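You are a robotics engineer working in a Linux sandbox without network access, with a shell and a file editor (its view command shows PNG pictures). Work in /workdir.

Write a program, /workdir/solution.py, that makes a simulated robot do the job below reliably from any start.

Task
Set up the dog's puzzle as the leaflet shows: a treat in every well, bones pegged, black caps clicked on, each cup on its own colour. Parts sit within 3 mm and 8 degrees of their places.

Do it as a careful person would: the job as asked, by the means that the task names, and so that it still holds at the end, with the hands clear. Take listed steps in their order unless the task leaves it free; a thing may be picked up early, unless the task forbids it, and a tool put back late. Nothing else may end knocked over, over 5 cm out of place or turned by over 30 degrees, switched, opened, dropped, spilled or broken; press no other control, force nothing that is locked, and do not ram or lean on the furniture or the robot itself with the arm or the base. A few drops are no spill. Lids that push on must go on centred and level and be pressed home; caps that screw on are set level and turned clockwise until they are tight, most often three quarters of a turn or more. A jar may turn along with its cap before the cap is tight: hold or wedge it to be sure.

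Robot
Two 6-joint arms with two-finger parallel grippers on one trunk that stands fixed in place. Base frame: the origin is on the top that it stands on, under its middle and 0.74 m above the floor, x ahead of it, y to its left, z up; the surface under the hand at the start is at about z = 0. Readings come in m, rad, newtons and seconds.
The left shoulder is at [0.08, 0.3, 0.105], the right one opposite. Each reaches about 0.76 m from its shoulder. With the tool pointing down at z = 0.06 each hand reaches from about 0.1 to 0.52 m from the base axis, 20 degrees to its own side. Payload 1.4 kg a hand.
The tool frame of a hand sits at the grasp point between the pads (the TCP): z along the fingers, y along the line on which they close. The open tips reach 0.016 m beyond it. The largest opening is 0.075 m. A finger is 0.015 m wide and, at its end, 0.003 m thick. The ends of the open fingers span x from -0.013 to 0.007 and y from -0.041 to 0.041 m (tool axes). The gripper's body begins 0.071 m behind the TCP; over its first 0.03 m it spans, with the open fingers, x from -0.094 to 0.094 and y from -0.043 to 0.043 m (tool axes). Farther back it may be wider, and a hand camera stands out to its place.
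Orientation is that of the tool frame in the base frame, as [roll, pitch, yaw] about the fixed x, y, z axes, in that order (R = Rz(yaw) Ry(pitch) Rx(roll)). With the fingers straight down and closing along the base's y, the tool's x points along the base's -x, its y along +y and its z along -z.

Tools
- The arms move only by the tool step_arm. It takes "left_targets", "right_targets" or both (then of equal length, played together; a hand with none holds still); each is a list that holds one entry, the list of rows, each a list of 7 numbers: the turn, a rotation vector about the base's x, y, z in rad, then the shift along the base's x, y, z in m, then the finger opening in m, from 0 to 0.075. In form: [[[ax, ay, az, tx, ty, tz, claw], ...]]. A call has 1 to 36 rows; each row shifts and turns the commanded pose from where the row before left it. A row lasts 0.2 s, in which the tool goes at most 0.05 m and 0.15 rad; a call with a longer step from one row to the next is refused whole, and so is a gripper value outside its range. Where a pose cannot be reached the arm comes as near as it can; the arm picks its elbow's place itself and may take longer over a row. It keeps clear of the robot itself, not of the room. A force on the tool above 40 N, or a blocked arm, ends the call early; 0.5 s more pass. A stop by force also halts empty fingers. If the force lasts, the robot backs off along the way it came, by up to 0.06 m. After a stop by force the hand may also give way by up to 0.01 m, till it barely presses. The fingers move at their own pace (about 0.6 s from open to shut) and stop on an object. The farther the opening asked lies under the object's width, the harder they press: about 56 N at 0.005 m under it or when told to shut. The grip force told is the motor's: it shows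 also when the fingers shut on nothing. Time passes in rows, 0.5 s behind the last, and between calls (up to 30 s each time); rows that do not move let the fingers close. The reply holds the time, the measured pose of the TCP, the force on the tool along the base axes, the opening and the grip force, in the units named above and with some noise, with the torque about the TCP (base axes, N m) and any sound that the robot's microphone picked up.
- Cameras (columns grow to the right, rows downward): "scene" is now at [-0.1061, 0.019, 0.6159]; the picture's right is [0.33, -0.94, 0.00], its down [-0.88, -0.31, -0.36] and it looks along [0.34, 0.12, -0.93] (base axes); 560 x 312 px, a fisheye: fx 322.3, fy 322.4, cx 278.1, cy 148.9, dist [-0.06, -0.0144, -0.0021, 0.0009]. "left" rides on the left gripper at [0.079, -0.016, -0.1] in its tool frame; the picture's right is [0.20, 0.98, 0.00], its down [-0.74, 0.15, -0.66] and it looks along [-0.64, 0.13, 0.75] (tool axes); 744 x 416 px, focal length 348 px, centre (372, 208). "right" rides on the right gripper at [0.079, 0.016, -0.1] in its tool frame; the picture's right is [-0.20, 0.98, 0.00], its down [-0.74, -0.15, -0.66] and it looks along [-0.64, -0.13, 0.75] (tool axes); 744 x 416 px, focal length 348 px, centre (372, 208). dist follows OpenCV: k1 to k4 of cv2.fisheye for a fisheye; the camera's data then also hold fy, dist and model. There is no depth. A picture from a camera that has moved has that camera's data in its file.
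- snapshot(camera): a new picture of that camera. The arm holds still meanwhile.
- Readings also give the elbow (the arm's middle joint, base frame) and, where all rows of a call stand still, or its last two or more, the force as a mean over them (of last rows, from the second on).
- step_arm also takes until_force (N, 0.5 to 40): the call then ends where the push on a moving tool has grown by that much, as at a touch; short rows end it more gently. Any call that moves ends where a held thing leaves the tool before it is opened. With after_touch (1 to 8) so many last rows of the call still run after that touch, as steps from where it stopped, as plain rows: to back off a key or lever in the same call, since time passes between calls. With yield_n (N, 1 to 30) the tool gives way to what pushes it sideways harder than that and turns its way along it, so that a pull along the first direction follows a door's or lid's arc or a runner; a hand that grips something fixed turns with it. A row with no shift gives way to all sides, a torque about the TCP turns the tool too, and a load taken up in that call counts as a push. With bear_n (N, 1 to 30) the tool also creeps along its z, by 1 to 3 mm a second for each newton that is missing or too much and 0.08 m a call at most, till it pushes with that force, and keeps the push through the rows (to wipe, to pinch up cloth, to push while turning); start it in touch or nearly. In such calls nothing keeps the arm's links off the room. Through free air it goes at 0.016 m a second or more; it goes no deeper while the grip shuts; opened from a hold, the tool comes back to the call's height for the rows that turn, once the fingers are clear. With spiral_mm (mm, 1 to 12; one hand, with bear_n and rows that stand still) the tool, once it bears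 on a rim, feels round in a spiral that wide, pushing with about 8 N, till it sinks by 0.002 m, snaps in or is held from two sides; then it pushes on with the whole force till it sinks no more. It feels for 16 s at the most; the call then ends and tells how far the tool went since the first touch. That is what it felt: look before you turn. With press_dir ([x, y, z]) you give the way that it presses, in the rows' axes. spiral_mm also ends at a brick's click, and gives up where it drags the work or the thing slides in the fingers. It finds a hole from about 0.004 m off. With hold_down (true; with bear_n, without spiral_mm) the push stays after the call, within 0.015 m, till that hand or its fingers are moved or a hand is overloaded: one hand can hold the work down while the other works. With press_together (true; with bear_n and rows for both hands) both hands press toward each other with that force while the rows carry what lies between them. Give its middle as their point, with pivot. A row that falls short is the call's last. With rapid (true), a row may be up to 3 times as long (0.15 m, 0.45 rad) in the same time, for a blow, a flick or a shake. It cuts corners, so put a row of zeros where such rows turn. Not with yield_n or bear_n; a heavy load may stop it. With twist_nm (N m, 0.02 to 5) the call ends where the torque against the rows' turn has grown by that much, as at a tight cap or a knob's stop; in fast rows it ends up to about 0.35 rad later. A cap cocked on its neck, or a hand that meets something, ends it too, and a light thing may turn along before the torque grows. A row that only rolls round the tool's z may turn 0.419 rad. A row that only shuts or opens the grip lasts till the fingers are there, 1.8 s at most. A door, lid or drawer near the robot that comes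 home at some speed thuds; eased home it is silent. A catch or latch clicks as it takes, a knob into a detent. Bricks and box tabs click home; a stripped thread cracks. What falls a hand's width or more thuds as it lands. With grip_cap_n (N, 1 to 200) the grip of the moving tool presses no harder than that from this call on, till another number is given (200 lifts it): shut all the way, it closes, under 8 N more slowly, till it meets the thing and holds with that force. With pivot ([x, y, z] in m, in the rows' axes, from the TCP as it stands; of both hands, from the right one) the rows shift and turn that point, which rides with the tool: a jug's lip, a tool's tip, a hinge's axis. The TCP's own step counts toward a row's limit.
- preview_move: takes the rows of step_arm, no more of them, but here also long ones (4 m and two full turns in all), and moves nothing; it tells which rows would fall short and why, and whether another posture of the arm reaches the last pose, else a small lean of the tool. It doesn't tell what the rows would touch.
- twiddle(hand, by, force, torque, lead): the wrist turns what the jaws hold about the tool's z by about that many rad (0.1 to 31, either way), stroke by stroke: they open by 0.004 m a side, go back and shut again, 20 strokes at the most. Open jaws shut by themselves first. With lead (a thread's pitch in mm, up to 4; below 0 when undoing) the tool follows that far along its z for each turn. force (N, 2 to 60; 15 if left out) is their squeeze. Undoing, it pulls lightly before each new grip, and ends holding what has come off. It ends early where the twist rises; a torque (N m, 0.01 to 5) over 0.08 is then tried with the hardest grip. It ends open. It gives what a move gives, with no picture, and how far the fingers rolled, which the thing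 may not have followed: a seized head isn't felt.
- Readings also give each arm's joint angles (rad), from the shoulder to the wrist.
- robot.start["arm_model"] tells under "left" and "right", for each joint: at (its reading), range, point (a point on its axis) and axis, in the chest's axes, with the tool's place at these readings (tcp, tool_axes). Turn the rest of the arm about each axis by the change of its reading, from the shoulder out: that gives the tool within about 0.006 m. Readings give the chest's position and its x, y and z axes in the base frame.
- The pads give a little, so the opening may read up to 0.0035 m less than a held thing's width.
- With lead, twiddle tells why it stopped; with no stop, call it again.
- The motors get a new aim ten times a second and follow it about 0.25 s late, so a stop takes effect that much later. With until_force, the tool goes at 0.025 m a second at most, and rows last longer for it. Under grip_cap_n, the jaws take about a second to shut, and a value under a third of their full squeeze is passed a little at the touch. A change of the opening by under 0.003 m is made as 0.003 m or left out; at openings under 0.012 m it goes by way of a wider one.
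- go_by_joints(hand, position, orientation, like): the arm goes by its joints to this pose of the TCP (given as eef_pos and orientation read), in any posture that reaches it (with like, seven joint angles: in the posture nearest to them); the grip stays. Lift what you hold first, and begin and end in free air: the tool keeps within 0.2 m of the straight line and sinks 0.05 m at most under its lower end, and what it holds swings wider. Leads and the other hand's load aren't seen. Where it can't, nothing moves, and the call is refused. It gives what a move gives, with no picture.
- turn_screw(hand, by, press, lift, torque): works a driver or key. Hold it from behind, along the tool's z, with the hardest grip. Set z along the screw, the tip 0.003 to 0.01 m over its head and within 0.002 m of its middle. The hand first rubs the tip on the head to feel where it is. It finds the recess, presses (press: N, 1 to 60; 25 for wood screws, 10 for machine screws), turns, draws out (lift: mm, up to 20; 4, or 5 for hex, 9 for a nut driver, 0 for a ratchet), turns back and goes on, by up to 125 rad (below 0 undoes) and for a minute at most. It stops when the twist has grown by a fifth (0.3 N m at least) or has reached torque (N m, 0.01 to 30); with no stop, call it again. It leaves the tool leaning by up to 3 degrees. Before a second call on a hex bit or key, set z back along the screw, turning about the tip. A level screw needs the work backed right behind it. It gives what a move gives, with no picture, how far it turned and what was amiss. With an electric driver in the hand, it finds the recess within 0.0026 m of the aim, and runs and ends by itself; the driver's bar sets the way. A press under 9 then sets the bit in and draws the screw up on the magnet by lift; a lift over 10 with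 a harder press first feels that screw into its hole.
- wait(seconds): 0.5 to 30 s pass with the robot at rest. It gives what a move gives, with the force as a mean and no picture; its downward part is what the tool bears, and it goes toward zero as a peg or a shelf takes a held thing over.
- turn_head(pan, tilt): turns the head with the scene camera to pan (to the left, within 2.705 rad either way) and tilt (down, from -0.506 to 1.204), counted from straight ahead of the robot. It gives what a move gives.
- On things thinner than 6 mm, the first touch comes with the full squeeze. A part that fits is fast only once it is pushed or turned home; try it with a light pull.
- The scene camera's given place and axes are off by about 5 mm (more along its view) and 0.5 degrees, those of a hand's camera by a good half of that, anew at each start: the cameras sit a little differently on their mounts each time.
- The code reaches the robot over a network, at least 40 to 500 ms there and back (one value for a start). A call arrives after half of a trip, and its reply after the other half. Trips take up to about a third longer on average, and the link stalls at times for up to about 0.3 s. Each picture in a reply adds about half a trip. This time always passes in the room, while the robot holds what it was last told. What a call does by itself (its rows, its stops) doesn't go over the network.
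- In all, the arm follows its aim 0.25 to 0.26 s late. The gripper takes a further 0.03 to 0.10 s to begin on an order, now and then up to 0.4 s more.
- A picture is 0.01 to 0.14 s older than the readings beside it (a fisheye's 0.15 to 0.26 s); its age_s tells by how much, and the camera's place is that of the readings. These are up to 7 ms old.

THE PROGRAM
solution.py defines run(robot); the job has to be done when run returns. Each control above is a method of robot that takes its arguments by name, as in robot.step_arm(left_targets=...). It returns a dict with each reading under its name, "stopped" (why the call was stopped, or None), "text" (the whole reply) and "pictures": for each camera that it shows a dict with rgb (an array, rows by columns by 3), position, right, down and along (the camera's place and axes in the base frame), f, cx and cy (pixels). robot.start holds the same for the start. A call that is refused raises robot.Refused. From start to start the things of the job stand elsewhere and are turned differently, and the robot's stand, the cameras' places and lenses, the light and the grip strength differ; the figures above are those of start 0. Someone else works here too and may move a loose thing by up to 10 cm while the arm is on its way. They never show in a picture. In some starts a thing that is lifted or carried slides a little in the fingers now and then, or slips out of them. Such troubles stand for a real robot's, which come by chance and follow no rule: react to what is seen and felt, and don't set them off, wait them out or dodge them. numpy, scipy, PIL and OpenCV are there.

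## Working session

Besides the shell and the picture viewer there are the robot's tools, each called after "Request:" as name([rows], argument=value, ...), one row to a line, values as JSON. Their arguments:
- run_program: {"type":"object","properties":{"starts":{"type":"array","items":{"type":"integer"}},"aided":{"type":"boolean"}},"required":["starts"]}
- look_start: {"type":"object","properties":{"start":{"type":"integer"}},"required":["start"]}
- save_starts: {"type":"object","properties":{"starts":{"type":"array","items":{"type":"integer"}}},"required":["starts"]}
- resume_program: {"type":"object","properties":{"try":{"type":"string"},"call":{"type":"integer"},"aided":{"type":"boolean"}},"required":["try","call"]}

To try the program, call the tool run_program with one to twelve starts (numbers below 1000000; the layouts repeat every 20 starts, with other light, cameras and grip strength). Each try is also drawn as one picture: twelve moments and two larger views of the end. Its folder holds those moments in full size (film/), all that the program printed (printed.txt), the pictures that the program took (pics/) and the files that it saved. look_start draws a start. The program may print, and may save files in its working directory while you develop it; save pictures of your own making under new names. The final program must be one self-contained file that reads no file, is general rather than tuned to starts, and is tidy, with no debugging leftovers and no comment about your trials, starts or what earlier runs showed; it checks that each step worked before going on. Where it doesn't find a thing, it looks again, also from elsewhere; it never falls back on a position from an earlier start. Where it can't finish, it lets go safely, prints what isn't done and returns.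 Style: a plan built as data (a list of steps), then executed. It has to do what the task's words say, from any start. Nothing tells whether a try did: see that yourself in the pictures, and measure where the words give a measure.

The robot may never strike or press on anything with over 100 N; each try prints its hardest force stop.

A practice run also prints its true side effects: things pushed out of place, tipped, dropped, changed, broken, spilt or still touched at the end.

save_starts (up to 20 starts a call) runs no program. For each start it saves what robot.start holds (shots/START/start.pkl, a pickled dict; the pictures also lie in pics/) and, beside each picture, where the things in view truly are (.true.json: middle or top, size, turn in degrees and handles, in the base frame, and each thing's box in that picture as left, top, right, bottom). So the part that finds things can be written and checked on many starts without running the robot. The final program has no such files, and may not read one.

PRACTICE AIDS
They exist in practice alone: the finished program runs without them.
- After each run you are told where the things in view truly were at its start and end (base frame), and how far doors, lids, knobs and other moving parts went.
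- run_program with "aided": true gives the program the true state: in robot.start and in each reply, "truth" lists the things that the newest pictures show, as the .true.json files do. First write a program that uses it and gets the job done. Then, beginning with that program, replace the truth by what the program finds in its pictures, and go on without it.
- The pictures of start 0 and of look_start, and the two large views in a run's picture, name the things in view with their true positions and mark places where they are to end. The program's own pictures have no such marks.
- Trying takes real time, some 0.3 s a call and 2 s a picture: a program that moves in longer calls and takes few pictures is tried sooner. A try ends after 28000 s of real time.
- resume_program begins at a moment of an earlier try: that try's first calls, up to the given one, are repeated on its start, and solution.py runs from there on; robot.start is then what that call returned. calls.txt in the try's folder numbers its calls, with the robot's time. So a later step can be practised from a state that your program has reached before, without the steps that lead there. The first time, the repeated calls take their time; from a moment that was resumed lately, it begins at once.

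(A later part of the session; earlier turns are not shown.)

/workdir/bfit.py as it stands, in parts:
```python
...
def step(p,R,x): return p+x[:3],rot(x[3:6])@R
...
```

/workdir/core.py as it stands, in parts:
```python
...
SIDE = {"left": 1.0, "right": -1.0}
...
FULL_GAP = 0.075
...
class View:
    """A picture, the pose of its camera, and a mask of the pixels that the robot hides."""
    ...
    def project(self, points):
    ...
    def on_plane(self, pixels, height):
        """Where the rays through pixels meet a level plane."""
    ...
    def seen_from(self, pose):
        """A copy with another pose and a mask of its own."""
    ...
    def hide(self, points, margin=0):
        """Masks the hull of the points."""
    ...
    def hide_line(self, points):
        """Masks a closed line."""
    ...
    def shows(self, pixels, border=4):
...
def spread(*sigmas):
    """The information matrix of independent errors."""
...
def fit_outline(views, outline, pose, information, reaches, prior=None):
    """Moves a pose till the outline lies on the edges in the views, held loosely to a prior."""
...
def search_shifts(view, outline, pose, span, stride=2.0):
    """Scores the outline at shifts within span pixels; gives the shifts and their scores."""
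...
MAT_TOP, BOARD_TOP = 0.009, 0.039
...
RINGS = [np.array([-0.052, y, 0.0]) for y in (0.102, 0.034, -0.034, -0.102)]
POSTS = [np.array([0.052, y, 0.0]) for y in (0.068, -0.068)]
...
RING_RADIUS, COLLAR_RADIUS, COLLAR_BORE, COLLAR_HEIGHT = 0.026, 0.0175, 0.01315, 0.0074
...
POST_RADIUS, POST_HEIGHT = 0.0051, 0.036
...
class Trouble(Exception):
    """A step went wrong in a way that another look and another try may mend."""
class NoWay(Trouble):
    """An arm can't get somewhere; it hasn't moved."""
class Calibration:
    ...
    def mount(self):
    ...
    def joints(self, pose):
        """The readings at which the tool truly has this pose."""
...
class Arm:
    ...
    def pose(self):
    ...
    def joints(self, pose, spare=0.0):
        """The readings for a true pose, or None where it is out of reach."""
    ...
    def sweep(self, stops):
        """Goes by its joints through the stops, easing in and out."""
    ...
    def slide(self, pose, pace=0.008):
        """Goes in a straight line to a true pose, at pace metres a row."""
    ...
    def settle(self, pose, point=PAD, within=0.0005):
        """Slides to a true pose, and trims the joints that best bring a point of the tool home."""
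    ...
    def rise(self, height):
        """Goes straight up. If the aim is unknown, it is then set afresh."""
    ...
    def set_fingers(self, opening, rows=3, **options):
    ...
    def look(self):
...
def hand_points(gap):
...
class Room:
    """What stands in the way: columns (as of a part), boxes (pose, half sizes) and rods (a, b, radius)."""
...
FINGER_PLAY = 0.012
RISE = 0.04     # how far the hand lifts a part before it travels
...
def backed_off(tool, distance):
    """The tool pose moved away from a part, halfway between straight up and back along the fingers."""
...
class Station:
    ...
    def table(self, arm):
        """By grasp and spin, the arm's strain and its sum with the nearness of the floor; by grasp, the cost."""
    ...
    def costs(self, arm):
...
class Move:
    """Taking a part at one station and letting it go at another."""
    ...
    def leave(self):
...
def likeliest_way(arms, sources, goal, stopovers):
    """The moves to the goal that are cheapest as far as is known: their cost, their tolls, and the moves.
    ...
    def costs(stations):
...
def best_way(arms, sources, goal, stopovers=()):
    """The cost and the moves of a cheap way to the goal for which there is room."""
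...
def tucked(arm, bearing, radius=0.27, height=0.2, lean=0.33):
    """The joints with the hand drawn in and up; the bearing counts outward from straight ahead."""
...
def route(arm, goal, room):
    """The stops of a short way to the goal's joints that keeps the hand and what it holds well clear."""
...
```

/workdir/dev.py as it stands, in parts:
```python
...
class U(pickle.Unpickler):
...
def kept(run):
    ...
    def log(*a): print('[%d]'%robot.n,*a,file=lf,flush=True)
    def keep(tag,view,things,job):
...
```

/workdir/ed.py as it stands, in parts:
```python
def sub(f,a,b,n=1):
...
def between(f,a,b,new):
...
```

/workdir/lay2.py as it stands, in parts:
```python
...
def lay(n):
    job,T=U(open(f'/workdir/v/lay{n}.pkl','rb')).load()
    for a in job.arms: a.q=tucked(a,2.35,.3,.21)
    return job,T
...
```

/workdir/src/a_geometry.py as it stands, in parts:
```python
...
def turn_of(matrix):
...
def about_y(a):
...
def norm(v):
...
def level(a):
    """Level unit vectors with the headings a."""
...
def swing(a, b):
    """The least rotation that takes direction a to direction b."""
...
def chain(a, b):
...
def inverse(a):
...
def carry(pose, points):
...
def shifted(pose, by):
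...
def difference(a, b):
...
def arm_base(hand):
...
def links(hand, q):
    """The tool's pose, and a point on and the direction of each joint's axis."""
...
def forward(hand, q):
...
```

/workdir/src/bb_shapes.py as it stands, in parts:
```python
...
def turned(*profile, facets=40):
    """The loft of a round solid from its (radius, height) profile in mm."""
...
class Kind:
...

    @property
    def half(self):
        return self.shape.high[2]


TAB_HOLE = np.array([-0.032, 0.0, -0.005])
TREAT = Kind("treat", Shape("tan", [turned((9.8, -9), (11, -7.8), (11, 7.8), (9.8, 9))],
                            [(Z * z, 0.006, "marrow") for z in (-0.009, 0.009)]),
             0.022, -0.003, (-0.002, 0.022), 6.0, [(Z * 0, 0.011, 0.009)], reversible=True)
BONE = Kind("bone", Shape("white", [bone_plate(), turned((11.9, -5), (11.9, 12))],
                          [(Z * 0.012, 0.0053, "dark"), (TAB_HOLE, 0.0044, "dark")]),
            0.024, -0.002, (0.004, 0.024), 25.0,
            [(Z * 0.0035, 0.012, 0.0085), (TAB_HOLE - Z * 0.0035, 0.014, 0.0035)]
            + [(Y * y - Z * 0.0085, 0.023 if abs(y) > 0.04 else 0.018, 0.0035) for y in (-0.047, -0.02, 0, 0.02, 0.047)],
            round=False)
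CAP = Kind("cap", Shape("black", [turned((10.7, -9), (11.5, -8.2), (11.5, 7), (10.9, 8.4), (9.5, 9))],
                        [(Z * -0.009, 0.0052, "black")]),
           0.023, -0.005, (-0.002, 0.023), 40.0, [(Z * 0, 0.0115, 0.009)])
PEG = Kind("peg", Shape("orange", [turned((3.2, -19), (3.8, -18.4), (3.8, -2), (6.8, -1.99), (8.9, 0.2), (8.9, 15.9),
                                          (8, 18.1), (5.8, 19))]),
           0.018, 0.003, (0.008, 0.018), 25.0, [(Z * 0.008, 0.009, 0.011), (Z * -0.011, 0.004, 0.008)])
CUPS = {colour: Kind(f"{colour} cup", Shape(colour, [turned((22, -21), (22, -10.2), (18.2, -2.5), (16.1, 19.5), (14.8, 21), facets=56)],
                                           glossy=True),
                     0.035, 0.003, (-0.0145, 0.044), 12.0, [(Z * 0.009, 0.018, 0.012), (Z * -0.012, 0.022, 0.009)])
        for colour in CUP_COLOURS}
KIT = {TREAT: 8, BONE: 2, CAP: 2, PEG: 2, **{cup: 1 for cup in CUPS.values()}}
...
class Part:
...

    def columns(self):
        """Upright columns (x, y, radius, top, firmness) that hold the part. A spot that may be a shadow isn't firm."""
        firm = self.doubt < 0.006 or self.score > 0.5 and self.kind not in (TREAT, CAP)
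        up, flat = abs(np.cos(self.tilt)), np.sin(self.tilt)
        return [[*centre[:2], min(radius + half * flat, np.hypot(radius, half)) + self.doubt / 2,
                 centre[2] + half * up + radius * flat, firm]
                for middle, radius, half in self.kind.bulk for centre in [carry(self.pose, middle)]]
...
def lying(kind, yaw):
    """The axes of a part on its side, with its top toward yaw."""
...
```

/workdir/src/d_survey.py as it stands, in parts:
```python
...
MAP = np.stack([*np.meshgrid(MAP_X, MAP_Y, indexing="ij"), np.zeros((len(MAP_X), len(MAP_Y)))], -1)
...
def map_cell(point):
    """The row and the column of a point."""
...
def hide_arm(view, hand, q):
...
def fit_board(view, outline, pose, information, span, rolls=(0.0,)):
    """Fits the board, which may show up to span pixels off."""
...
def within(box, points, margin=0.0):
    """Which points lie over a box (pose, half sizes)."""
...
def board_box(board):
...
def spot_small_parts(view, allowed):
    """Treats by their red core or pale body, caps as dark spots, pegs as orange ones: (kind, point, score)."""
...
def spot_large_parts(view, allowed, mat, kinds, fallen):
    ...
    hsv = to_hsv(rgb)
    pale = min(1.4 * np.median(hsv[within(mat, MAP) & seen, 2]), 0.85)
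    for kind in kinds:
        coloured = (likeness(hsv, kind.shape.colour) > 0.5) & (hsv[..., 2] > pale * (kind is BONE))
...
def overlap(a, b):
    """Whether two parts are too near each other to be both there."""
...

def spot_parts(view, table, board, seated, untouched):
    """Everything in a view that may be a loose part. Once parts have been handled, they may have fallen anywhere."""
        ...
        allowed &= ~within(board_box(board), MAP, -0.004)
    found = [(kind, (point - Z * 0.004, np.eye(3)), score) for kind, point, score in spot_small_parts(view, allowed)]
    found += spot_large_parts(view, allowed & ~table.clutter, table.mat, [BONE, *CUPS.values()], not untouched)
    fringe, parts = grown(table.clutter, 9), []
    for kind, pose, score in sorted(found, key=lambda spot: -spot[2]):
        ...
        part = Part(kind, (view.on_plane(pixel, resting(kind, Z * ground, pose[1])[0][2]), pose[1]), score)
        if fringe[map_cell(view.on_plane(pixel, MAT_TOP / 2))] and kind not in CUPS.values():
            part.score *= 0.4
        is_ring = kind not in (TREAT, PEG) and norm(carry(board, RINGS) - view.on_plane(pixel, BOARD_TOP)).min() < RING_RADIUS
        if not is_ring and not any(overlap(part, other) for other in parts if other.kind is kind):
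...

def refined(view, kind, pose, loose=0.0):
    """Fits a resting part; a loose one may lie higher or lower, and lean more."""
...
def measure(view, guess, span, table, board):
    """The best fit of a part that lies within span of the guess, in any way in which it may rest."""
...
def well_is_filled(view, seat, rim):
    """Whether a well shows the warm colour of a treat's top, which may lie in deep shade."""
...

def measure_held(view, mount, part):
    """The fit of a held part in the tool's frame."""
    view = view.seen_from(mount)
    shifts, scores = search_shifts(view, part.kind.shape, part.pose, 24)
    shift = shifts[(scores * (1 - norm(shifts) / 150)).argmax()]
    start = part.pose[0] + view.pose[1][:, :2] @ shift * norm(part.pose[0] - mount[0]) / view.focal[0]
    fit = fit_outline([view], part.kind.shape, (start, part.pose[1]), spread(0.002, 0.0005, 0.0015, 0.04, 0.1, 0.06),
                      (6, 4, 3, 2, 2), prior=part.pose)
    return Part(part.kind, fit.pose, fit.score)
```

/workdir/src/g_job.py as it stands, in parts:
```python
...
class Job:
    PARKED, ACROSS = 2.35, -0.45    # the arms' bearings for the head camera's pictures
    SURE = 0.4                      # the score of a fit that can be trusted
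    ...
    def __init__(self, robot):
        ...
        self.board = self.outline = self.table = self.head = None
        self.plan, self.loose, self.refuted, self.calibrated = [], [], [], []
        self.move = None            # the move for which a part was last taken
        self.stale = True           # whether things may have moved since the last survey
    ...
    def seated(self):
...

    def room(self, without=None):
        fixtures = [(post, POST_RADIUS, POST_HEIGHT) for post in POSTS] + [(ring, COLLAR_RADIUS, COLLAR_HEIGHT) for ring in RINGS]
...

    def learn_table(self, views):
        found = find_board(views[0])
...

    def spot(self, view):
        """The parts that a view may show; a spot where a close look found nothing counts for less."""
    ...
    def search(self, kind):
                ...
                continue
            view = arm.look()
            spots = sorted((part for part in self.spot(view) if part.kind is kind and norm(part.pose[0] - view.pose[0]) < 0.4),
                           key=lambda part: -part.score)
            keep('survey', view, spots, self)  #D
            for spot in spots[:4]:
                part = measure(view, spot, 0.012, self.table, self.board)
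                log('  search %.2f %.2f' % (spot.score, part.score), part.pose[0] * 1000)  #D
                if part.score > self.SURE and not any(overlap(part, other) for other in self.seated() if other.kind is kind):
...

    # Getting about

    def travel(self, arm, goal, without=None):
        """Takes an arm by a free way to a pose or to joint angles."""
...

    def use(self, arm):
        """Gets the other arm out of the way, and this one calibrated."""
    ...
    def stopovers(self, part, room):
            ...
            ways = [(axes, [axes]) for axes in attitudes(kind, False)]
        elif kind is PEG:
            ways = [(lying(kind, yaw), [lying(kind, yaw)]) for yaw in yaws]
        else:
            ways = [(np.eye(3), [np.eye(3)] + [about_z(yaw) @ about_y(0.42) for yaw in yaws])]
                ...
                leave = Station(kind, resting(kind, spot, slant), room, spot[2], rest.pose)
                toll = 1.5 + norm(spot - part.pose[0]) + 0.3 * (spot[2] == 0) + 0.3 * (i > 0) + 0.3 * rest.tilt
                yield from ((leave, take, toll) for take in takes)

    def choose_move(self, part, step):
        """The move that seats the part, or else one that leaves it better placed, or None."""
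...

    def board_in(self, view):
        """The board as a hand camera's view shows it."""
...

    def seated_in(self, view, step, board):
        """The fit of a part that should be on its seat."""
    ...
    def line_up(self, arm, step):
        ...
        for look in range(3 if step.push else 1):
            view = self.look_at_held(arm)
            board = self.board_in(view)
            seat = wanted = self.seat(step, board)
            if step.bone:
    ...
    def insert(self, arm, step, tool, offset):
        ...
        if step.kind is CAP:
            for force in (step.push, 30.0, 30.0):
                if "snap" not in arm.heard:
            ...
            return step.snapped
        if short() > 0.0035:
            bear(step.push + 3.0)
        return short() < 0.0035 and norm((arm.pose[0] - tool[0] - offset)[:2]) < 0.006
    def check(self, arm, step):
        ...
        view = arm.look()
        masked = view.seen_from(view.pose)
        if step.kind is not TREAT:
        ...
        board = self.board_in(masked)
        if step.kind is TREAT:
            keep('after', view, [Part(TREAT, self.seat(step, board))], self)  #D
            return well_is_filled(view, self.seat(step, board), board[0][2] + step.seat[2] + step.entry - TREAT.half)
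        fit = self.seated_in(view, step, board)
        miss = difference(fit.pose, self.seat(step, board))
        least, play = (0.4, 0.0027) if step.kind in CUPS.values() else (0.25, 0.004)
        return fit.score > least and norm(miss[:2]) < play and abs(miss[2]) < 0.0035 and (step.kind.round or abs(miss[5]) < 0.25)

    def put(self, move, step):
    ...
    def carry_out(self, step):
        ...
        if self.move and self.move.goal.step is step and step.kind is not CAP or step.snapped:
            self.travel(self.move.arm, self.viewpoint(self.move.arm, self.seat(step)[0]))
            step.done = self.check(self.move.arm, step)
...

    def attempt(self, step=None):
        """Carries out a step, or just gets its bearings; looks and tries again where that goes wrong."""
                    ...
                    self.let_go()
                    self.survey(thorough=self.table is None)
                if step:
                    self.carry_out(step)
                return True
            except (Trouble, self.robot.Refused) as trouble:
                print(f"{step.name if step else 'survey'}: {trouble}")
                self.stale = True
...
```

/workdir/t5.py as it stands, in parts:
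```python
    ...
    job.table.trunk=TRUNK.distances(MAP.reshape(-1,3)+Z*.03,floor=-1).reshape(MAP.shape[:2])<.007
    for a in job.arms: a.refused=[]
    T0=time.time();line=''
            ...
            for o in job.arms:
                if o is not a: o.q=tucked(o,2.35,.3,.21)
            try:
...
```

View /workdir/v/b.png

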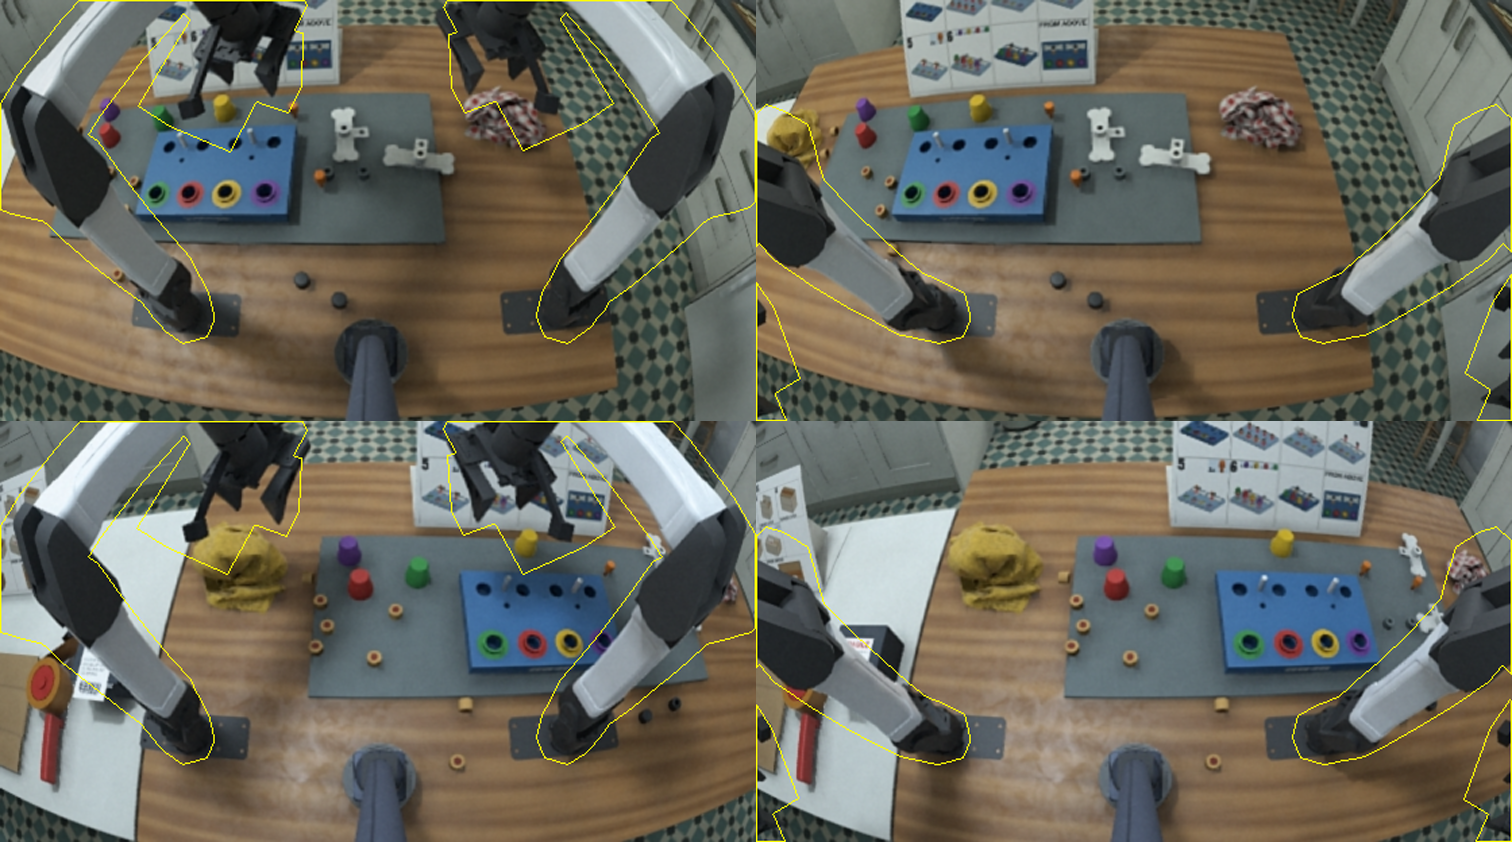

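```bash
cd /workdir; python3 - <<'E'
from ed import *
g='g_job.py';d='d_survey.py'
between(g,"    PARKED, ACROSS =","    SURE =",'''    PARKED = np.array([-2.4, 0.35, 0.95, 1.35, np.pi / 2, 0.0])     # joints: behind the head camera's view
    ACROSS = np.array([0.45, 0.03, 1.45, 1.34, np.pi / 2, 0.0])     # joints: off what a parked arm hides
''')
sub(g,"        self.plan, self.loose, self.refuted, self.calibrated = [], [], [], []\n","""        self.plan, self.loose, self.calibrated = [], [], []
        self.refuted = []           # spots where a close look found nothing
        self.stuck = []             # parts that the hands couldn't get at
""")
between(g,"    def room(self","    def learn_table(",'''    def room(self, *without):
        fixtures = [(post, POST_RADIUS, POST_HEIGHT) for post in POSTS] + [(ring, COLLAR_RADIUS, COLLAR_HEIGHT) for ring in RINGS]
        columns = [[*carry(self.board, foot)[:2], radius, BOARD_TOP + height, True] for foot, radius, height in fixtures]
        others = [part for part in self.loose if part.score > 0.3 and not any(overlap(part, other) for other in without)]
        for part in self.seated() + others:
            columns += part.columns()
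        return Room(np.array(columns + self.table.columns), self.table.boxes + [board_box(self.board)], [])

    def likely(self, kind):
        return [part for part in self.loose if part.kind is kind and part.score > self.SURE]

    def head_view(self, posture):
        for arm in sorted(self.arms, key=lambda arm: -arm.q[0]):
            self.park(arm, posture)
        self.robot.wait(seconds=0.5)
        view = View(self.robot.snapshot(camera="scene")["pictures"]["scene"], self.head)
        for arm in self.arms:
            hide_arm(view, arm.hand, arm.q)
        return view

    def survey(self, thorough=False):
        """Finds the board and the loose parts with the head camera; parts that it may have missed are kept."""
        if self.table is None:
            self.robot.turn_head(pan=0.0, tilt=1.05)
        views = [self.head_view(posture) for posture in (self.ACROSS, self.PARKED)[not thorough:]][::-1]
        if self.table is None:
            self.learn_table(views)
            views = [view.seen_from(self.head) for view in views]
        else:
            self.find_board_again(views[0])
        spots = [part for view in views for part in self.spot(view, KIT)]
        spots += [Part(part.kind, part.pose, min(part.score, 0.45), max(part.doubt, 0.005)) for part in self.loose
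                  if part.doubt < 0.006 or not any(view.shows(view.project(part.pose[0]), 12) for view in views)]
        self.loose, self.stale = [], False
        for part in sorted(spots, key=lambda part: -part.score):
            if not any(overlap(part, other) for other in self.loose if other.kind is part.kind):
                self.loose.append(part)
        keep('survey', views[0], self.loose, self)  #D

''')
between(g,"    def spot(self","    # Getting about",'''    def spot(self, view, kinds):
        """The parts that a view may show; a spot where a close look found nothing counts for less."""
        parts = spot_parts(view, kinds, self.table, self.board, self.seated(), untouched=self.move is None)
        for part in parts:
            part.score *= 0.5 ** sum(overlap(part, other) and part.kind is other.kind for other in self.refuted)
        return parts

    def search(self, kinds):
        """Looks over the table with the hand cameras, first at doubtful spots, till no part of these kinds is missing."""
        def missing():
            return [kind for kind in kinds if len(self.likely(kind)) < sum(step.kind is kind and not step.done for step in self.plan)]

        def doubtful(parts):
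            known = self.seated() + [part for part in self.loose if part.score > 0.5 or part.doubt < 0.006] + tried
            return sorted((part for part in parts if part.kind in missing() and part.score > 0.2
                           and not any(overlap(part, other) for other in known + self.likely(part.kind))),
                          key=lambda part: -part.score)

        tried, grid = [], MAP[::20, ::20][(self.table.top & ~self.table.trunk & ~self.table.clutter)[::20, ::20]]
        grid = grid[(np.minimum(*(norm(grid - arm_base(hand)) for hand in SIDE)) < 0.58) & (grid[:, 0] > 0)]
        targets = np.vstack([part.pose[0] for part in doubtful(self.loose)[:2]] + sorted(grid, key=lambda point: norm(point - self.board[0])))
        while len(targets) and missing():
            target, targets = targets[0], targets[1:]
            with suppress(NoWay):
                view = self.face(target, 0.22).look()
                spots = [part for part in self.spot(view, missing()) + self.loose if in_sight(view, part.pose[0])]
                keep('survey', view, spots, self)  #D
                for _ in range(5):
                    for spot in doubtful(spots)[:1]:
                        tried.append(spot)
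                        part = measure(view, spot, 0.015, self.table, self.board)
                        log('  search', spot.kind.name, '%.2f %.2f' % (spot.score, part.score), part.pose[0] * 1000)  #D
                        if part.score > self.SURE and not any(overlap(part, other) for other in self.likely(part.kind)):
                            part.doubt = 0.005
                            self.loose = [other for other in self.loose if not overlap(part, other)] + [part]
                targets = targets[~in_sight(view, targets)]

''')
between(g,"    def travel(self","    def use(self",'''    def travel(self, arm, goal):
        """Takes an arm by a free way to a pose or to joint angles."""
        q = arm.joints(goal) if isinstance(goal, tuple) else goal
        if q is None:
            raise NoWay(f"a pose is out of the {arm.hand} arm's reach")
        arm.sweep(route(arm, q, self.room()))

    def park(self, arm, posture=PARKED):
        if np.abs(posture - arm.q).max() < 0.06:
            return
        if self.table is None:
            arm.sweep([tucked(arm, -arm.q[0]), posture])
        else:
            self.travel(arm, posture)

''')
sub(g,"""        elif kind is PEG:
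            ways = [(lying(kind, yaw), [lying(kind, yaw)]) for yaw in yaws]
""","""        elif kind is PEG:
            ways = [(axes, [axes]) for axes in [np.eye(3)] + [lying(kind, yaw) for yaw in yaws]]
""")
sub(g,"+ 0.3 * (i > 0) + 0.3 * rest.tilt\n","+ 0.3 * (i > 0) + 0.3 * rest.tilt + 2 * (kind is PEG)\n")
between(g,"    def choose_move(self","    def board_in(",'''    def choose_move(self, part, step, *ignored):
        """The move that seats the part, or else one that leaves it better placed, or None."""
        room = self.room(part, *ignored)
        sources, goal = self.stations(part, room), self.goal(step, room)
        cost, moves = best_way(self.arms, sources, goal)
        if cost > 3.0:
            cost, moves = min((cost, moves), best_way(self.arms, sources, goal, list(self.stopovers(part, room))),
                              key=lambda way: way[0])
        return moves[0] if moves else None

    def move_aside(self, part, hindered):
        """A move that takes a part out of another's way, or None."""
        room = self.room(part)
        sources = self.stations(part, room)
        goals = [(likeliest_way(self.arms, sources, leave, ())[0] + toll, leave) for leave, _, toll in self.stopovers(part, room)
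                 if norm(leave.pose[0] - hindered.pose[0]) > 0.2]
        for _, goal in sorted(goals, key=lambda option: option[0])[:12]:
            for move in best_way(self.arms, sources, goal)[1]:
                return move
        return None

    def choose_part(self, step):
        """The handiest of the likeliest loose parts of the step's kind. Looks again, and from elsewhere, if there is none."""
        def cost(part):
            strain = likeliest_way(self.arms, self.stations(part, room), goal, ())[0]
            return min(strain, 5) + 12 * max(0.75 - part.score, 0) + 6 * sum(overlap(part, other) for other in self.stuck)

        if not self.likely(step.kind):
            self.survey(thorough=True)
        if not self.likely(step.kind):
            self.search([step.kind])
        if not self.likely(step.kind):
            raise Trouble(f"no {step.kind.name} is to be seen")
        room = self.room()
        goal = self.goal(step, room)
        return min(self.likely(step.kind), key=cost)

    # Handling parts

    def inspect(self, arm, part):
        """Updates a part from a close look."""
        view = arm.look()
        found = measure(view, part, 0.006 + 1.5 * part.doubt, self.table, self.board)
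        keep('inspect', view, [found, part], self)  #D
        log('  seen', found.kind.name, '%.2f' % found.score, found.pose[0] * 1000, 'tilt %d' % np.degrees(found.tilt), 'moved', (found.pose[0] - part.pose[0]) * 1000)  #D
        if found.score < self.SURE:
            self.refuted.append(part)
            self.loose.remove(part)
            raise Trouble(f"the {part.kind.name} is not where it was seen")
        part.pose, part.score, part.doubt = found.pose, 1.0, 0.002

    def approach(self, part, choose):
        """Looks at a part till the hand is just over the grasp of the move that is then chosen. Gives that move, or None."""
        move = choose()
        if move and move.arm not in self.calibrated:
            self.use(move.arm)
            move = choose()
        for _ in range(5):
            if move:
                arm = move.arm
                self.use(arm)
                arm.opening = min(move.width + FINGER_PLAY + 2 * part.doubt, FULL_GAP)
                self.travel(arm, backed_off(move.take, RISE))
            else:
                arm = self.face(part.pose[0])
            self.inspect(arm, part)
            move = choose()
            if move is None:
                return None
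            miss = difference(backed_off(move.take, RISE), arm.pose)
            if move.arm is arm and norm(miss[:3]) < 0.02 and norm(miss[3:]) < 0.35:
                return move
        raise Trouble(f"the looks at the {part.kind.name} don't agree")

    def make_room(self, part, step):
        """Moves aside a neighbour that keeps the hands from a part."""
        neighbours = [other for other in self.loose if other.firm and not overlap(part, other) and norm(other.pose[0] - part.pose[0]) < 0.2]
        for other in sorted(neighbours, key=lambda other: norm(other.pose[0] - part.pose[0]))[:5]:
            move = self.choose_move(part, step, other) and self.approach(other, lambda: self.move_aside(other, part))
            if move:
                self.take(move, other)
                self.set_down(move)
                return
        self.stuck.append(part)
        raise Trouble(f"no arm can move the {part.kind.name}")

    def take(self, move, part):
        """Grips a part, lifts it and sees how it sits in the fingers."""
        arm, self.move = move.arm, move
        log('  take', arm.hand, 'grasp', move.grasp, 'cost %.2f' % move.cost, 'q', arm.q)  #D
        arm.opening = move.width + FINGER_PLAY
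        arm.slide(backed_off(move.take, 0.025))
        arm.settle(move.take, within=0.0015)
        position, axes = chain(inverse(arm.pose), move.source.pose)
        self.loose.remove(part)
        arm.set_fingers(0.0, rows=5, grip_cap_n=part.kind.squeeze)
        log('  grip gap %.1f' % (arm.gap * 1000), 'in hand', position * 1000, arm.reply[arm.hand + '_finger_force'])  #D
        if not move.width - 0.005 < arm.gap < move.width + 0.003:
            raise Trouble(f"the fingers missed the {part.kind.name}")
        planned = chain(inverse(move.take), move.source.pose)[1]
        arm.held = Part(part.kind, (position * [1, 0, 1], about_y(turn_of(axes @ planned.T)[1]) @ planned))
        arm.rise(RISE)
        self.look_at_held(arm, arm.look())

    def release(self, arm, rise=RISE, width=0.0):
        arm.held = None
        arm.set_fingers(max(arm.gap, width) + FINGER_PLAY)
        arm.rise(rise)

    def look_at_held(self, arm, view):
        """Measures how the part sits in the fingers."""
        found = measure_held(view, arm.calibration.mount, arm.held)
        keep('held', view, [Part(found.kind, chain(arm.pose, found.pose)), Part(found.kind, chain(arm.pose, arm.held.pose))], self)  #D
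        d = difference(found.pose, arm.held.pose); log('  held %.2f' % found.score, d[:3] * 1000, np.degrees(d[3:]))  #D
        if found.score > 0.25:
            arm.held = found

    def tool_for(self, arm, pose):
        """The tool pose that gives the held part a pose; a round part keeps its spin."""
        axes = arm.pose[1] @ arm.held.pose[1]
        axes = swing(axes[:, 2], pose[1][:, 2]) @ axes if arm.held.kind.round else pose[1]
        return chain((pose[0], axes), inverse(arm.held.pose))

    def set_down(self, move):
        """Leaves the held part at a stopover; higher than planned if it has slid down in the fingers."""
        arm, kind = move.arm, move.arm.held.kind
        self.travel(arm, shifted(move.leave, Z * RISE))
        self.look_at_held(arm, arm.look())
        lowest = carry(chain(move.leave, arm.held.pose), kind.shape.corners)[:, 2].min()
        tool = shifted(move.leave, Z * max(move.goal.floor - lowest, -0.001))
        arm.slide(shifted(tool, Z * 0.015))
        arm.settle(tool, within=0.0015)
        part = Part(kind, move.goal.rest, 1.0, 0.005)
        self.loose.append(part)
        self.release(arm)
        return part

''')
between(g,"    def board_in(","    def seated_in(",'''    def board_in(self, view, covered=None):
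        """The board as a hand camera's view shows it, but for what a part covers."""
        view = self.without_parts(view)
        if covered:
            view.hide(carry(covered.pose, covered.kind.shape.corners), margin=4)
        fit = fit_board(view, self.outline, self.board, spread(0.003, 0.003, 0.0015, 0.006, 0.006, 0.015), 16)
        d = difference(fit.pose, self.board); log('  board %.2f %d' % (fit.score, fit.count), d[:3] * 1000, np.degrees(d[3:]))  #D
        keep('board', view, [(self.outline, fit.pose)], self)  #D
        if fit.score < 0.3:
            raise Trouble("the board is not where it was seen")
        return fit.pose

''')
sub(g,"""            view = self.look_at_held(arm)
            board = self.board_in(view)
""","""            view = arm.look()
            board = self.board_in(view, Part(step.kind, chain(arm.pose, arm.held.pose)))
            if step.kind in CUPS.values():
                view.hide_line(carry(board, step.seat * [1, 1, 0] + RING_RADIUS * level(np.arange(48) * np.pi / 24)))
            self.look_at_held(arm, view)
            view.hide(carry(chain(arm.pose, arm.held.pose), step.kind.shape.corners), margin=3)
""")
between(g,"            for force in (step.push, 30.0, 30.0)","        if short() > 0.0035:\n",'''            for force in (step.push, step.push + 8.0):
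                if "snap" not in arm.heard and short() > -0.006 and norm((arm.pose[0] - tool[0])[:2]) < 0.005:
                    bear(force)
            bear(1.0)
            step.snapped = "snap" in arm.heard
            return step.snapped
''')
between(g,"        masked = view.seen_from(view.pose)","        fit = self.seated_in(view, step, board)\n        miss",'''        if step.kind is TREAT:
            board = self.board_in(view)
            for post in POSTS:
                view.hide(carry(board, post + turned((6, 0), (6, 37)).reshape(-1, 3)), margin=1)
            keep('after', view, [Part(TREAT, self.seat(step, board))], self)  #D
            return well_is_filled(view, self.seat(step, board), board[0][2] + step.seat[2] + step.entry - TREAT.half)
        board = self.board_in(view, Part(step.kind, self.seat(step)))
''')
between(g,"            self.travel(self.move.arm, self.viewpoint","    def attempt(",'''            step.done = self.check(self.face(self.seat(step)[0]), step)
            if step.done:
                return
        part = self.choose_part(step)
        for _ in range(6):
            move = self.approach(part, lambda: self.choose_move(part, step))
            if move is None:
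                self.make_room(part, step)
                continue
            self.take(move, part)
            if move.goal.step:
                return self.put(move, step)
            part = self.set_down(move)
        raise Trouble(f"the {step.kind.name} doesn't come to lie handily")

    def let_go(self):
        """Frees the hands; a part that is still held is set down at a free spot."""
        for arm in self.arms:
            if arm.opening == 0 and (arm.held is None or arm.gap < self.move.width - 0.006):
                self.release(arm, 0.03, self.move.width)
            if arm.adrift:
                arm.rise(0.03)
            if arm.held:
                grasp, part = self.move.grasp, Part(arm.held.kind, chain(arm.pose, arm.held.pose))
                stops = sorted(self.stopovers(part, self.room()), key=lambda stop: stop[0].costs(arm)[grasp] + stop[2])
                moves = (Move(arm, grasp, self.move.source, leave) for leave, _, _ in stops)
                move = next((move for move in moves if move.leave is not None), None)
                if move is None:
                    raise Trouble(f"there is no free spot for the {part.kind.name}")
                self.set_down(move)

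''')
sub(g,"""                    self.survey(thorough=self.table is None)
                if step:
                    self.carry_out(step)
""","""                    self.survey(thorough=self.table is None)
                if step:
                    self.carry_out(step)
                else:
                    self.search(KIT)
""")
sub('bb_shapes.py','''    def columns(self):
        """Upright columns (x, y, radius, top, firmness) that hold the part. A spot that may be a shadow isn't firm."""
        firm = self.doubt < 0.006 or self.score > 0.5 and self.kind not in (TREAT, CAP)
''','''    @property
    def firm(self):
        """Whether it is surely there, and not just a shadow or a knot in the wood."""
        return self.doubt < 0.006 or self.score > (0.85 if self.kind in (TREAT, CAP) else 0.5)

    def columns(self):
        """Upright columns (x, y, radius, top, firmness) that hold the part."""
''')
sub('bb_shapes.py',"radius * flat, firm]","radius * flat, self.firm]")
sub(d,"def spot_parts(view, table,","def spot_parts(view, kinds, table,")
sub(d,"in spot_small_parts(view, allowed)]","in spot_small_parts(view, allowed) if kind in kinds]")
sub(d,"table.mat, [BONE, *CUPS.values()], not untouched)","table.mat,\n                              [kind for kind in (BONE, *CUPS.values()) if kind in kinds], not untouched)")
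sub(d,"        if fringe[map_cell(view.on_plane(pixel, MAT_TOP / 2))] and kind not in CUPS.values():\n            part.score *= 0.4\n","        if ground == BOARD_TOP and kind in (TREAT, CAP) or fringe[map_cell(view.on_plane(pixel, MAT_TOP / 2))] and kind not in CUPS.values():\n            part.score *= 0.4\n")
sub(d,"    pale = min(1.4 * np.median(hsv[within(mat, MAP) & seen, 2]), 0.85)\n","    on_mat = hsv[within(mat, MAP) & seen, 2]\n    pale = min(1.4 * np.median(on_mat), 0.85) if len(on_mat) > 1000 else 0.55\n")
sub(d,"def refined(view,",'''def in_sight(view, points):
    """Which points a hand camera sees well enough to make out a part."""
    return view.shows(view.project(points), border=25) & (norm(points - view.pose[0]) < 0.35)


def refined(view,''')
between(d,"def measure_held(",None,'''def measure_held(view, mount, part):
    """The fit of a held part in the tool's frame. It is taken to have slid only where that fits clearly better."""
    view = view.seen_from(mount)
    shifts, scores = search_shifts(view, part.kind.shape, part.pose, 30)
    slid = view.pose[1][:, :2] @ shifts[(scores * (1 - norm(shifts) / 150)).argmax()] * norm(part.pose[0] - mount[0]) / view.focal[0]
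    near, far = (fit_outline([view], part.kind.shape, shifted(part.pose, shift), spread(0.002, 0.0005, 0.0015, 0.04, 0.1, 0.06),
                             (6, 4, 3, 2, 2), prior=part.pose) for shift in (0, slid))
    fit = far if far.score > near.score + 0.08 else near
    return Part(part.kind, fit.pose, fit.score)
''')
sub('/workdir/t5.py',"a.q=tucked(a,2.35,.3,.21)","a.q=Job.PARKED") if 0 else 0
E
sed -i 's/o.q=tucked(o,2.35,.3,.21)/o.q=Job.PARKED/; s/for a in job.arms: a.refused=\[\]/job.stuck=[]\n    for a in job.arms: a.refused=[]/' t5.py; sed -i 's/a.q=tucked(a,2.35,.3,.21)/a.q=Job.PARKED/' lay2.py
./build.sh; python3 lay.py > /dev/null; python3 -c "
from dev import *
p,j,_=links('left',Job.PARKED);print(p[0]*1000,j*1000, carry(p,hand_points(.075)).min(0)*1000,carry(p,hand_points(.075)).max(0)*1000);print(forward('left',Job.ACROSS)[0])"
(python3 t5.py 0 1 2 3 4 5 6 7 8 9 > /tmp/a.txt 2>&1 & python3 t5.py 10 11 12 13 14 15 16 17 18 19 > /tmp/b.txt 2>&1; wait); cat /tmp/a.txt /tmp/b.txt | cut -c1-230 | grep -v '^[0-9]' | sed 's/way inf after [0-9]* \[\]   way/way/'
```

```text
[-238.8  573.7  243.7] [[  60.   300.   105. ]
 [  45.3  313.5  105. ]
 [ -21.5  374.7  353. ]
 [-183.7  523.3  476.3]
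 [-209.5  546.9  411.1]
 [-209.5  546.9  411.1]] [-315.7  454.   226.7] [-112.3  651.3  462.5]
[0.3 0.2 0.2]
   0 treat 7 [512 305  11] tilt 90 t0.0   way 2.86 after 2 [('l', 12, [250, 11])] leans 40 50
   0 treat 8 [419 383  11] tilt 90 t1.4   way 4.52 after 38 [('l', 37, [299, 299]), ('l', 12, [250, 79])] leans 0 0
   1 treat 8 [523 272  11] tilt 90 t1.0   way 4.06 after 1 [('l', 10, [279, 279]), ('l', 17, [256, 75])] leans 20 45
   1 cap 1 [ 140 -287    9] tilt 0 t1.0   way 5.30 after 5 [('r', 13, [299, -300]), ('r', 18, [360, 41])] leans 40 15
   3 cap 2 [ 167 -244   13] tilt 25 t1.0   way 2.97 after 4 [('r', 12, [299, -380]), ('r', 18, [356, -98])] leans 24 25
   5 treat 8 [521 215  11] tilt 90 t1.2   way 5.22 after 14 [('l', 37, [259, 259]), ('l', 22, [252, 76])] leans 0 0
   5 cap 2 [ 162 -256   13] tilt 25 t1.0   way 3.41 after 6 [('r', 11, [239, -240]), ('r', 18, [355, -94])] leans 34 35
   6 treat 6 [383 693  11] tilt 90 t1.1   way 3.97 after 2 [('l', 10, [339, 539]), ('l', 17, [256, 245])] leans 20 45
   6 treat 7 [446 691  11] tilt 90 t1.1   way inf after 13 [] 
   6 treat 8 [159 417  11] tilt 90 t1.1   way 4.19 after 6 [('l', 8, [259, 539]), ('l', 12, [254, 381])] leans 0 0
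   9 treat 8 [273 381  11] tilt 90 t0.1   way 2.80 after 6 [('l', 12, [248, 77])] leans 40 50
   10 treat 8 [159 -89  11] tilt 90 t1.1   way 3.19 after 11 [('l', 12, [252, -128])]   way 3.19 after 4 [('l', 12, [252, -128])] leans 40 50
   11 treat 8 [424 173  11] tilt 90 t1.2   way 4.43 after 21 [('l', 39, [219, 99]), ('l', 22, [261, -129])] leans 0 0
   11 purple cup [523  64  27] tilt 17 t0.8   way 2.33 after 1 [('l', 21, [359, 0]), ('r', 18, [261, -333])] leans 23 15
   13 treat 7 [182 130  11] tilt 90 t1.1   way 3.62 after 6 [('l', 22, [201, -245])]   way 2.62 after 1 [('l', 11, [179, 79]), ('r', 17, [201, -245])] leans 30 35
   13 treat 8 [466 -35  11] tilt 90 t0.1   way 2.23 after 4 [('r', 12, [201, -177])] leans 40 50
   14 treat 7 [118 218  11] tilt 90 t1.4   way 6.20 after 69 [('l', 6, [419, 279]), ('l', 22, [207, 49])] leans 20 20
   14 treat 8 [242 427  11] tilt 90 t0.1   way 2.75 after 5 [('l', 12, [206, 117])] leans 40 50
   15 treat 1 the right arm has no free way False
   15 treat 7 [354 120  11] tilt 90 t1.2   way 3.12 after 2 [('r', 11, [259, -60]), ('r', 17, [204, -251])] leans 30 35
   15 treat 8 [ 116 -137   11] tilt 90 t1.2   way 5.06 after 11 [('l', 12, [204, -183])]   way 3.54 after 6 [('l', 11, [159, -60]), ('r', 16, [204, -183])] leans 30 37
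   15 cap 2 [  89 -550    9] tilt 179 t1.0   way 6.34 after 5 [('r', 3, [159, -540]), ('r', 22, [159, -540]), ('r', 17, [308, -353])] leans 40 29
   15 cap 2 [ 159 -540   20] tilt 90 t0.9   way 2.61 after 1 [('r', 12, [159, -540]), ('r', 17, [308, -353])] leans 40 25
   18 treat 7 [519 319  11] tilt 90 t0.0   way 2.56 after 2 [('l', 11, [256, 113])] leans 30 60
   18 treat 8 [271 484  11] tilt 90 t0.0   way 2.46 after 3 [('l', 12, [256, 181])] leans 40 50
   19 treat 8 [322 333  11] tilt 90 t0.0   way 2.56 after 6 [('l', 12, [263, 27])] leans 40 50
   19 purple cup [524 207  27] tilt 18 t0.0   way 2.46 after 1 [('l', 20, [264, -176])] leans 16 30
```

```bash
cd /workdir && ls && cat build.sh && wc -l src/* core.py && cat solution.py && cat dev.py
```

```text
X.pkl
__pycache__
bd.py
bfit.py
build.sh
bund.py
cam.py
ck.py
core.py
cp.py
cp2.py
cr.py
cr2.py
crop.py
dev.py
dim2.py
dims.py
ed.py
err.py
err2.py
ffit.py
harness.py
hb.py
hc.py
hs.py
ins.py
jd.py
k0.py
k1.py
kin.py
kv.py
kv2.py
lay.py
lay2.py
lg.sh
lk.py
mont.py
nb.py
pics
pr.py
pr2.py
rm.py
rp.py
runs
selfm.py
shots
show.py
sl.py
solution.py
src
start0
surv.py
surv2.py
sv.py
sv2.py
t.py
t2.py
t3.py
t4.py
t5.py
t6.py
tab.py
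tm.py
v
wr.py
x_close.py
x_probe.py
x_survey.py
#!/bin/bash
cd /workdir; cat $(LC_ALL=C ls src/*.py) > core.py
   194 src/a_geometry.py
   318 src/b_vision.py
   143 src/bb_shapes.py
   238 src/c_arm.py
   378 src/d_survey.py
    83 src/e_room.py
   225 src/f_moves.py
   622 src/g_job.py
  2201 core.py
  4402 total
import sys;sys.path.insert(0,'/workdir')
import dev
from dev import *
def clear(hand,q,gap):
    pose,j,_=links(hand,q);own=carry(pose,hand_points(gap))
    return min(TRUNK.distances(own,floor=-1).min(),(to_segment(own,j[1],j[2])-.047).min())
def main(job,N=45):
    job.attempt();rng=np.random.default_rng(int(abs(job.robot.start['left_eef_pos'][2])*1e6)+int(job.board[0][1]*1e6+1e6));out=[]
    while len(out)<N:
        arm=job.arms[rng.integers(2)];h=arm.hand
        c=[arm_base('left'),arm_base('right'),np.zeros(3)][rng.choice(3,p=[.42,.42,.16])]
        p=c*[1,1,0]+level(rng.uniform(-1.9,1.9))*rng.uniform(.06,.2)+Z*rng.uniform(.005,.04)
        R=turn(level(rng.uniform(0,6.3))*rng.uniform(0,.7))@tool_axes(rng.uniform(0,6.3))
        q=solve_joints(h,(p,R));gap=arm.opening
        if joint_margins(q).min()<.06 or not -.03<clear(h,q,gap)<-.002: continue
        best=None
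        for d in unit(rng.normal(size=(12,3))+Z*.7):
            Q=np.array([solve_joints(h,(p+d*s,R)) for s in np.linspace(.066,0,23)])
            if joint_margins(Q).min()>.05 and clear(h,Q[0],gap)>.028 and d[2]>-.1: best=Q;break
        if best is None: continue
        t=tucked(arm,np.clip(-Q[0][0],-1.3,2),.35,.23,.7)
        path=np.vstack([np.linspace(arm.aim,t,7)[1:],np.linspace(t,Q[0],8)[1:-1],Q])
        if min(clear(h,x,gap) for x in path[:12])<.025: continue
        P=[forward(h,x) for x in [arm.aim,*path]];rows=[[*map(float,np.roll(difference(b,a),3)),gap] for a,b in zip(P,P[1:])]
        try: r=job.robot.preview_move(**{h+'_targets':[rows]})
        except job.robot.Refused as e: print(e);out.append(None);continue
        out.append((h,gap,path,r['text']))
    pickle.dump(out,open('probe.pkl','wb'))
def run(robot): dev.run(robot,main=main)
"""Development only."""
import sys,os,pickle,time,json,traceback
import core
from core import *
from harness import Spy
np.set_printoptions(precision=1,suppress=True,linewidth=170)
KINDS={k.name:k for k in KIT}
def kind_of(t):
    n=t['name'].split();return CUPS.get(n[0]) if n[-1]=='cup' else dict(treat=TREAT,paddle=BONE,cap=CAP,peg=PEG).get(n[-1])
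class P(pickle.Pickler):
    def persistent_id(s,o):
        if isinstance(o,Kind): return 'k'+o.name
        if isinstance(o,Shape): return 's'+[k for k in KIT if k.shape is o][0].name
        if isinstance(o,Spy): return 'robot'
        if callable(o) and getattr(o,'__name__','')=='outline': return 'outline'
class U(pickle.Unpickler):
    robot=None
    def persistent_load(s,i):
        return KINDS[i[1:]] if i[0]=='k' else KINDS[i[1:]].shape if i[0]=='s' else s.robot if i=='robot' else board_outline(['green','red','yellow','purple'])
def packed(v):
    v=copy(v);v.rgb=cv2.imencode('.png',np.uint8(v.rgb+.5),[cv2.IMWRITE_PNG_COMPRESSION,1])[1];v.hsv=None;v.hidden=cv2.imencode('.png',v.hidden)[1];return v
def unpacked(v):
    v=copy(v);v.rgb=np.float32(cv2.imdecode(v.rgb,1));v.hsv=to_hsv(v.rgb);v.hidden=cv2.imdecode(v.hidden,0);return v
def kept(run):
    f=open(f'/workdir/runs/{run}/keep.pkl','rb');out=[]
    while True:
        try: out.append(U(f).load())
        except EOFError: return out
def state(run,n): return U(open(f'/workdir/runs/{run}/state_{n}.pkl','rb')).load()
def run(robot,resume=None,only=None,main=None,LIMIT=2700):
    T0=time.time()
    robot=Spy(robot);lf=open('log.txt','w');kf=open('keep.pkl','wb')
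    def log(*a): print('[%d]'%robot.n,*a,file=lf,flush=True)
    def keep(tag,view,things,job):
        if time.time()-T0>LIMIT: print('dev time limit');raise SystemExit
        if tag=='step':
            log('==',view.name,'cpu %d'%time.process_time());P(open(f'state_{robot.n}.pkl','wb')).dump(job);return
        P(kf).dump((tag,robot.n,packed(view),[copy(t) for t in things],robot.truth,job.board));kf.flush()
        if tag in('inspect','held','after') and robot.truth:
            p=things[0];T=[t for t in robot.truth if kind_of(t) is p.kind]
            if T:
                c=carry(p.pose,-X*.01*(p.kind is BONE));t=min(T,key=lambda t:norm(c-t['centre']))
                log('    truth-found',(np.array(t['centre'])-c)*1000,'tilt',t['tilt'],*(['yaw %.1f'%np.degrees(wrap(np.radians(t['yaw']+90)-heading(p.pose[1][:,0])))] if p.kind is BONE else []))
    core.log=log;core.keep=keep;core.print=lambda *a:(print(*a),log('!!',*a))
    if resume:
        u=U(open(f'/workdir/runs/{resume[0]}/state_{resume[1]}.pkl','rb'));u.robot=robot;job=u.load();robot.n=resume[1]
    else: job=Job(robot)
    if only:
        mp=core.make_plan
        if job.plan: only(job.plan)
        core.make_plan=lambda c:only(mp(c))
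    try: (main or Job.run)(job)
    except SystemExit: pass
    finally: log('end cpu %d'%time.process_time());print('calls',robot.n,'cpu',int(time.process_time()),'MB',__import__('resource').getrusage(0).ru_maxrss//1024)
```

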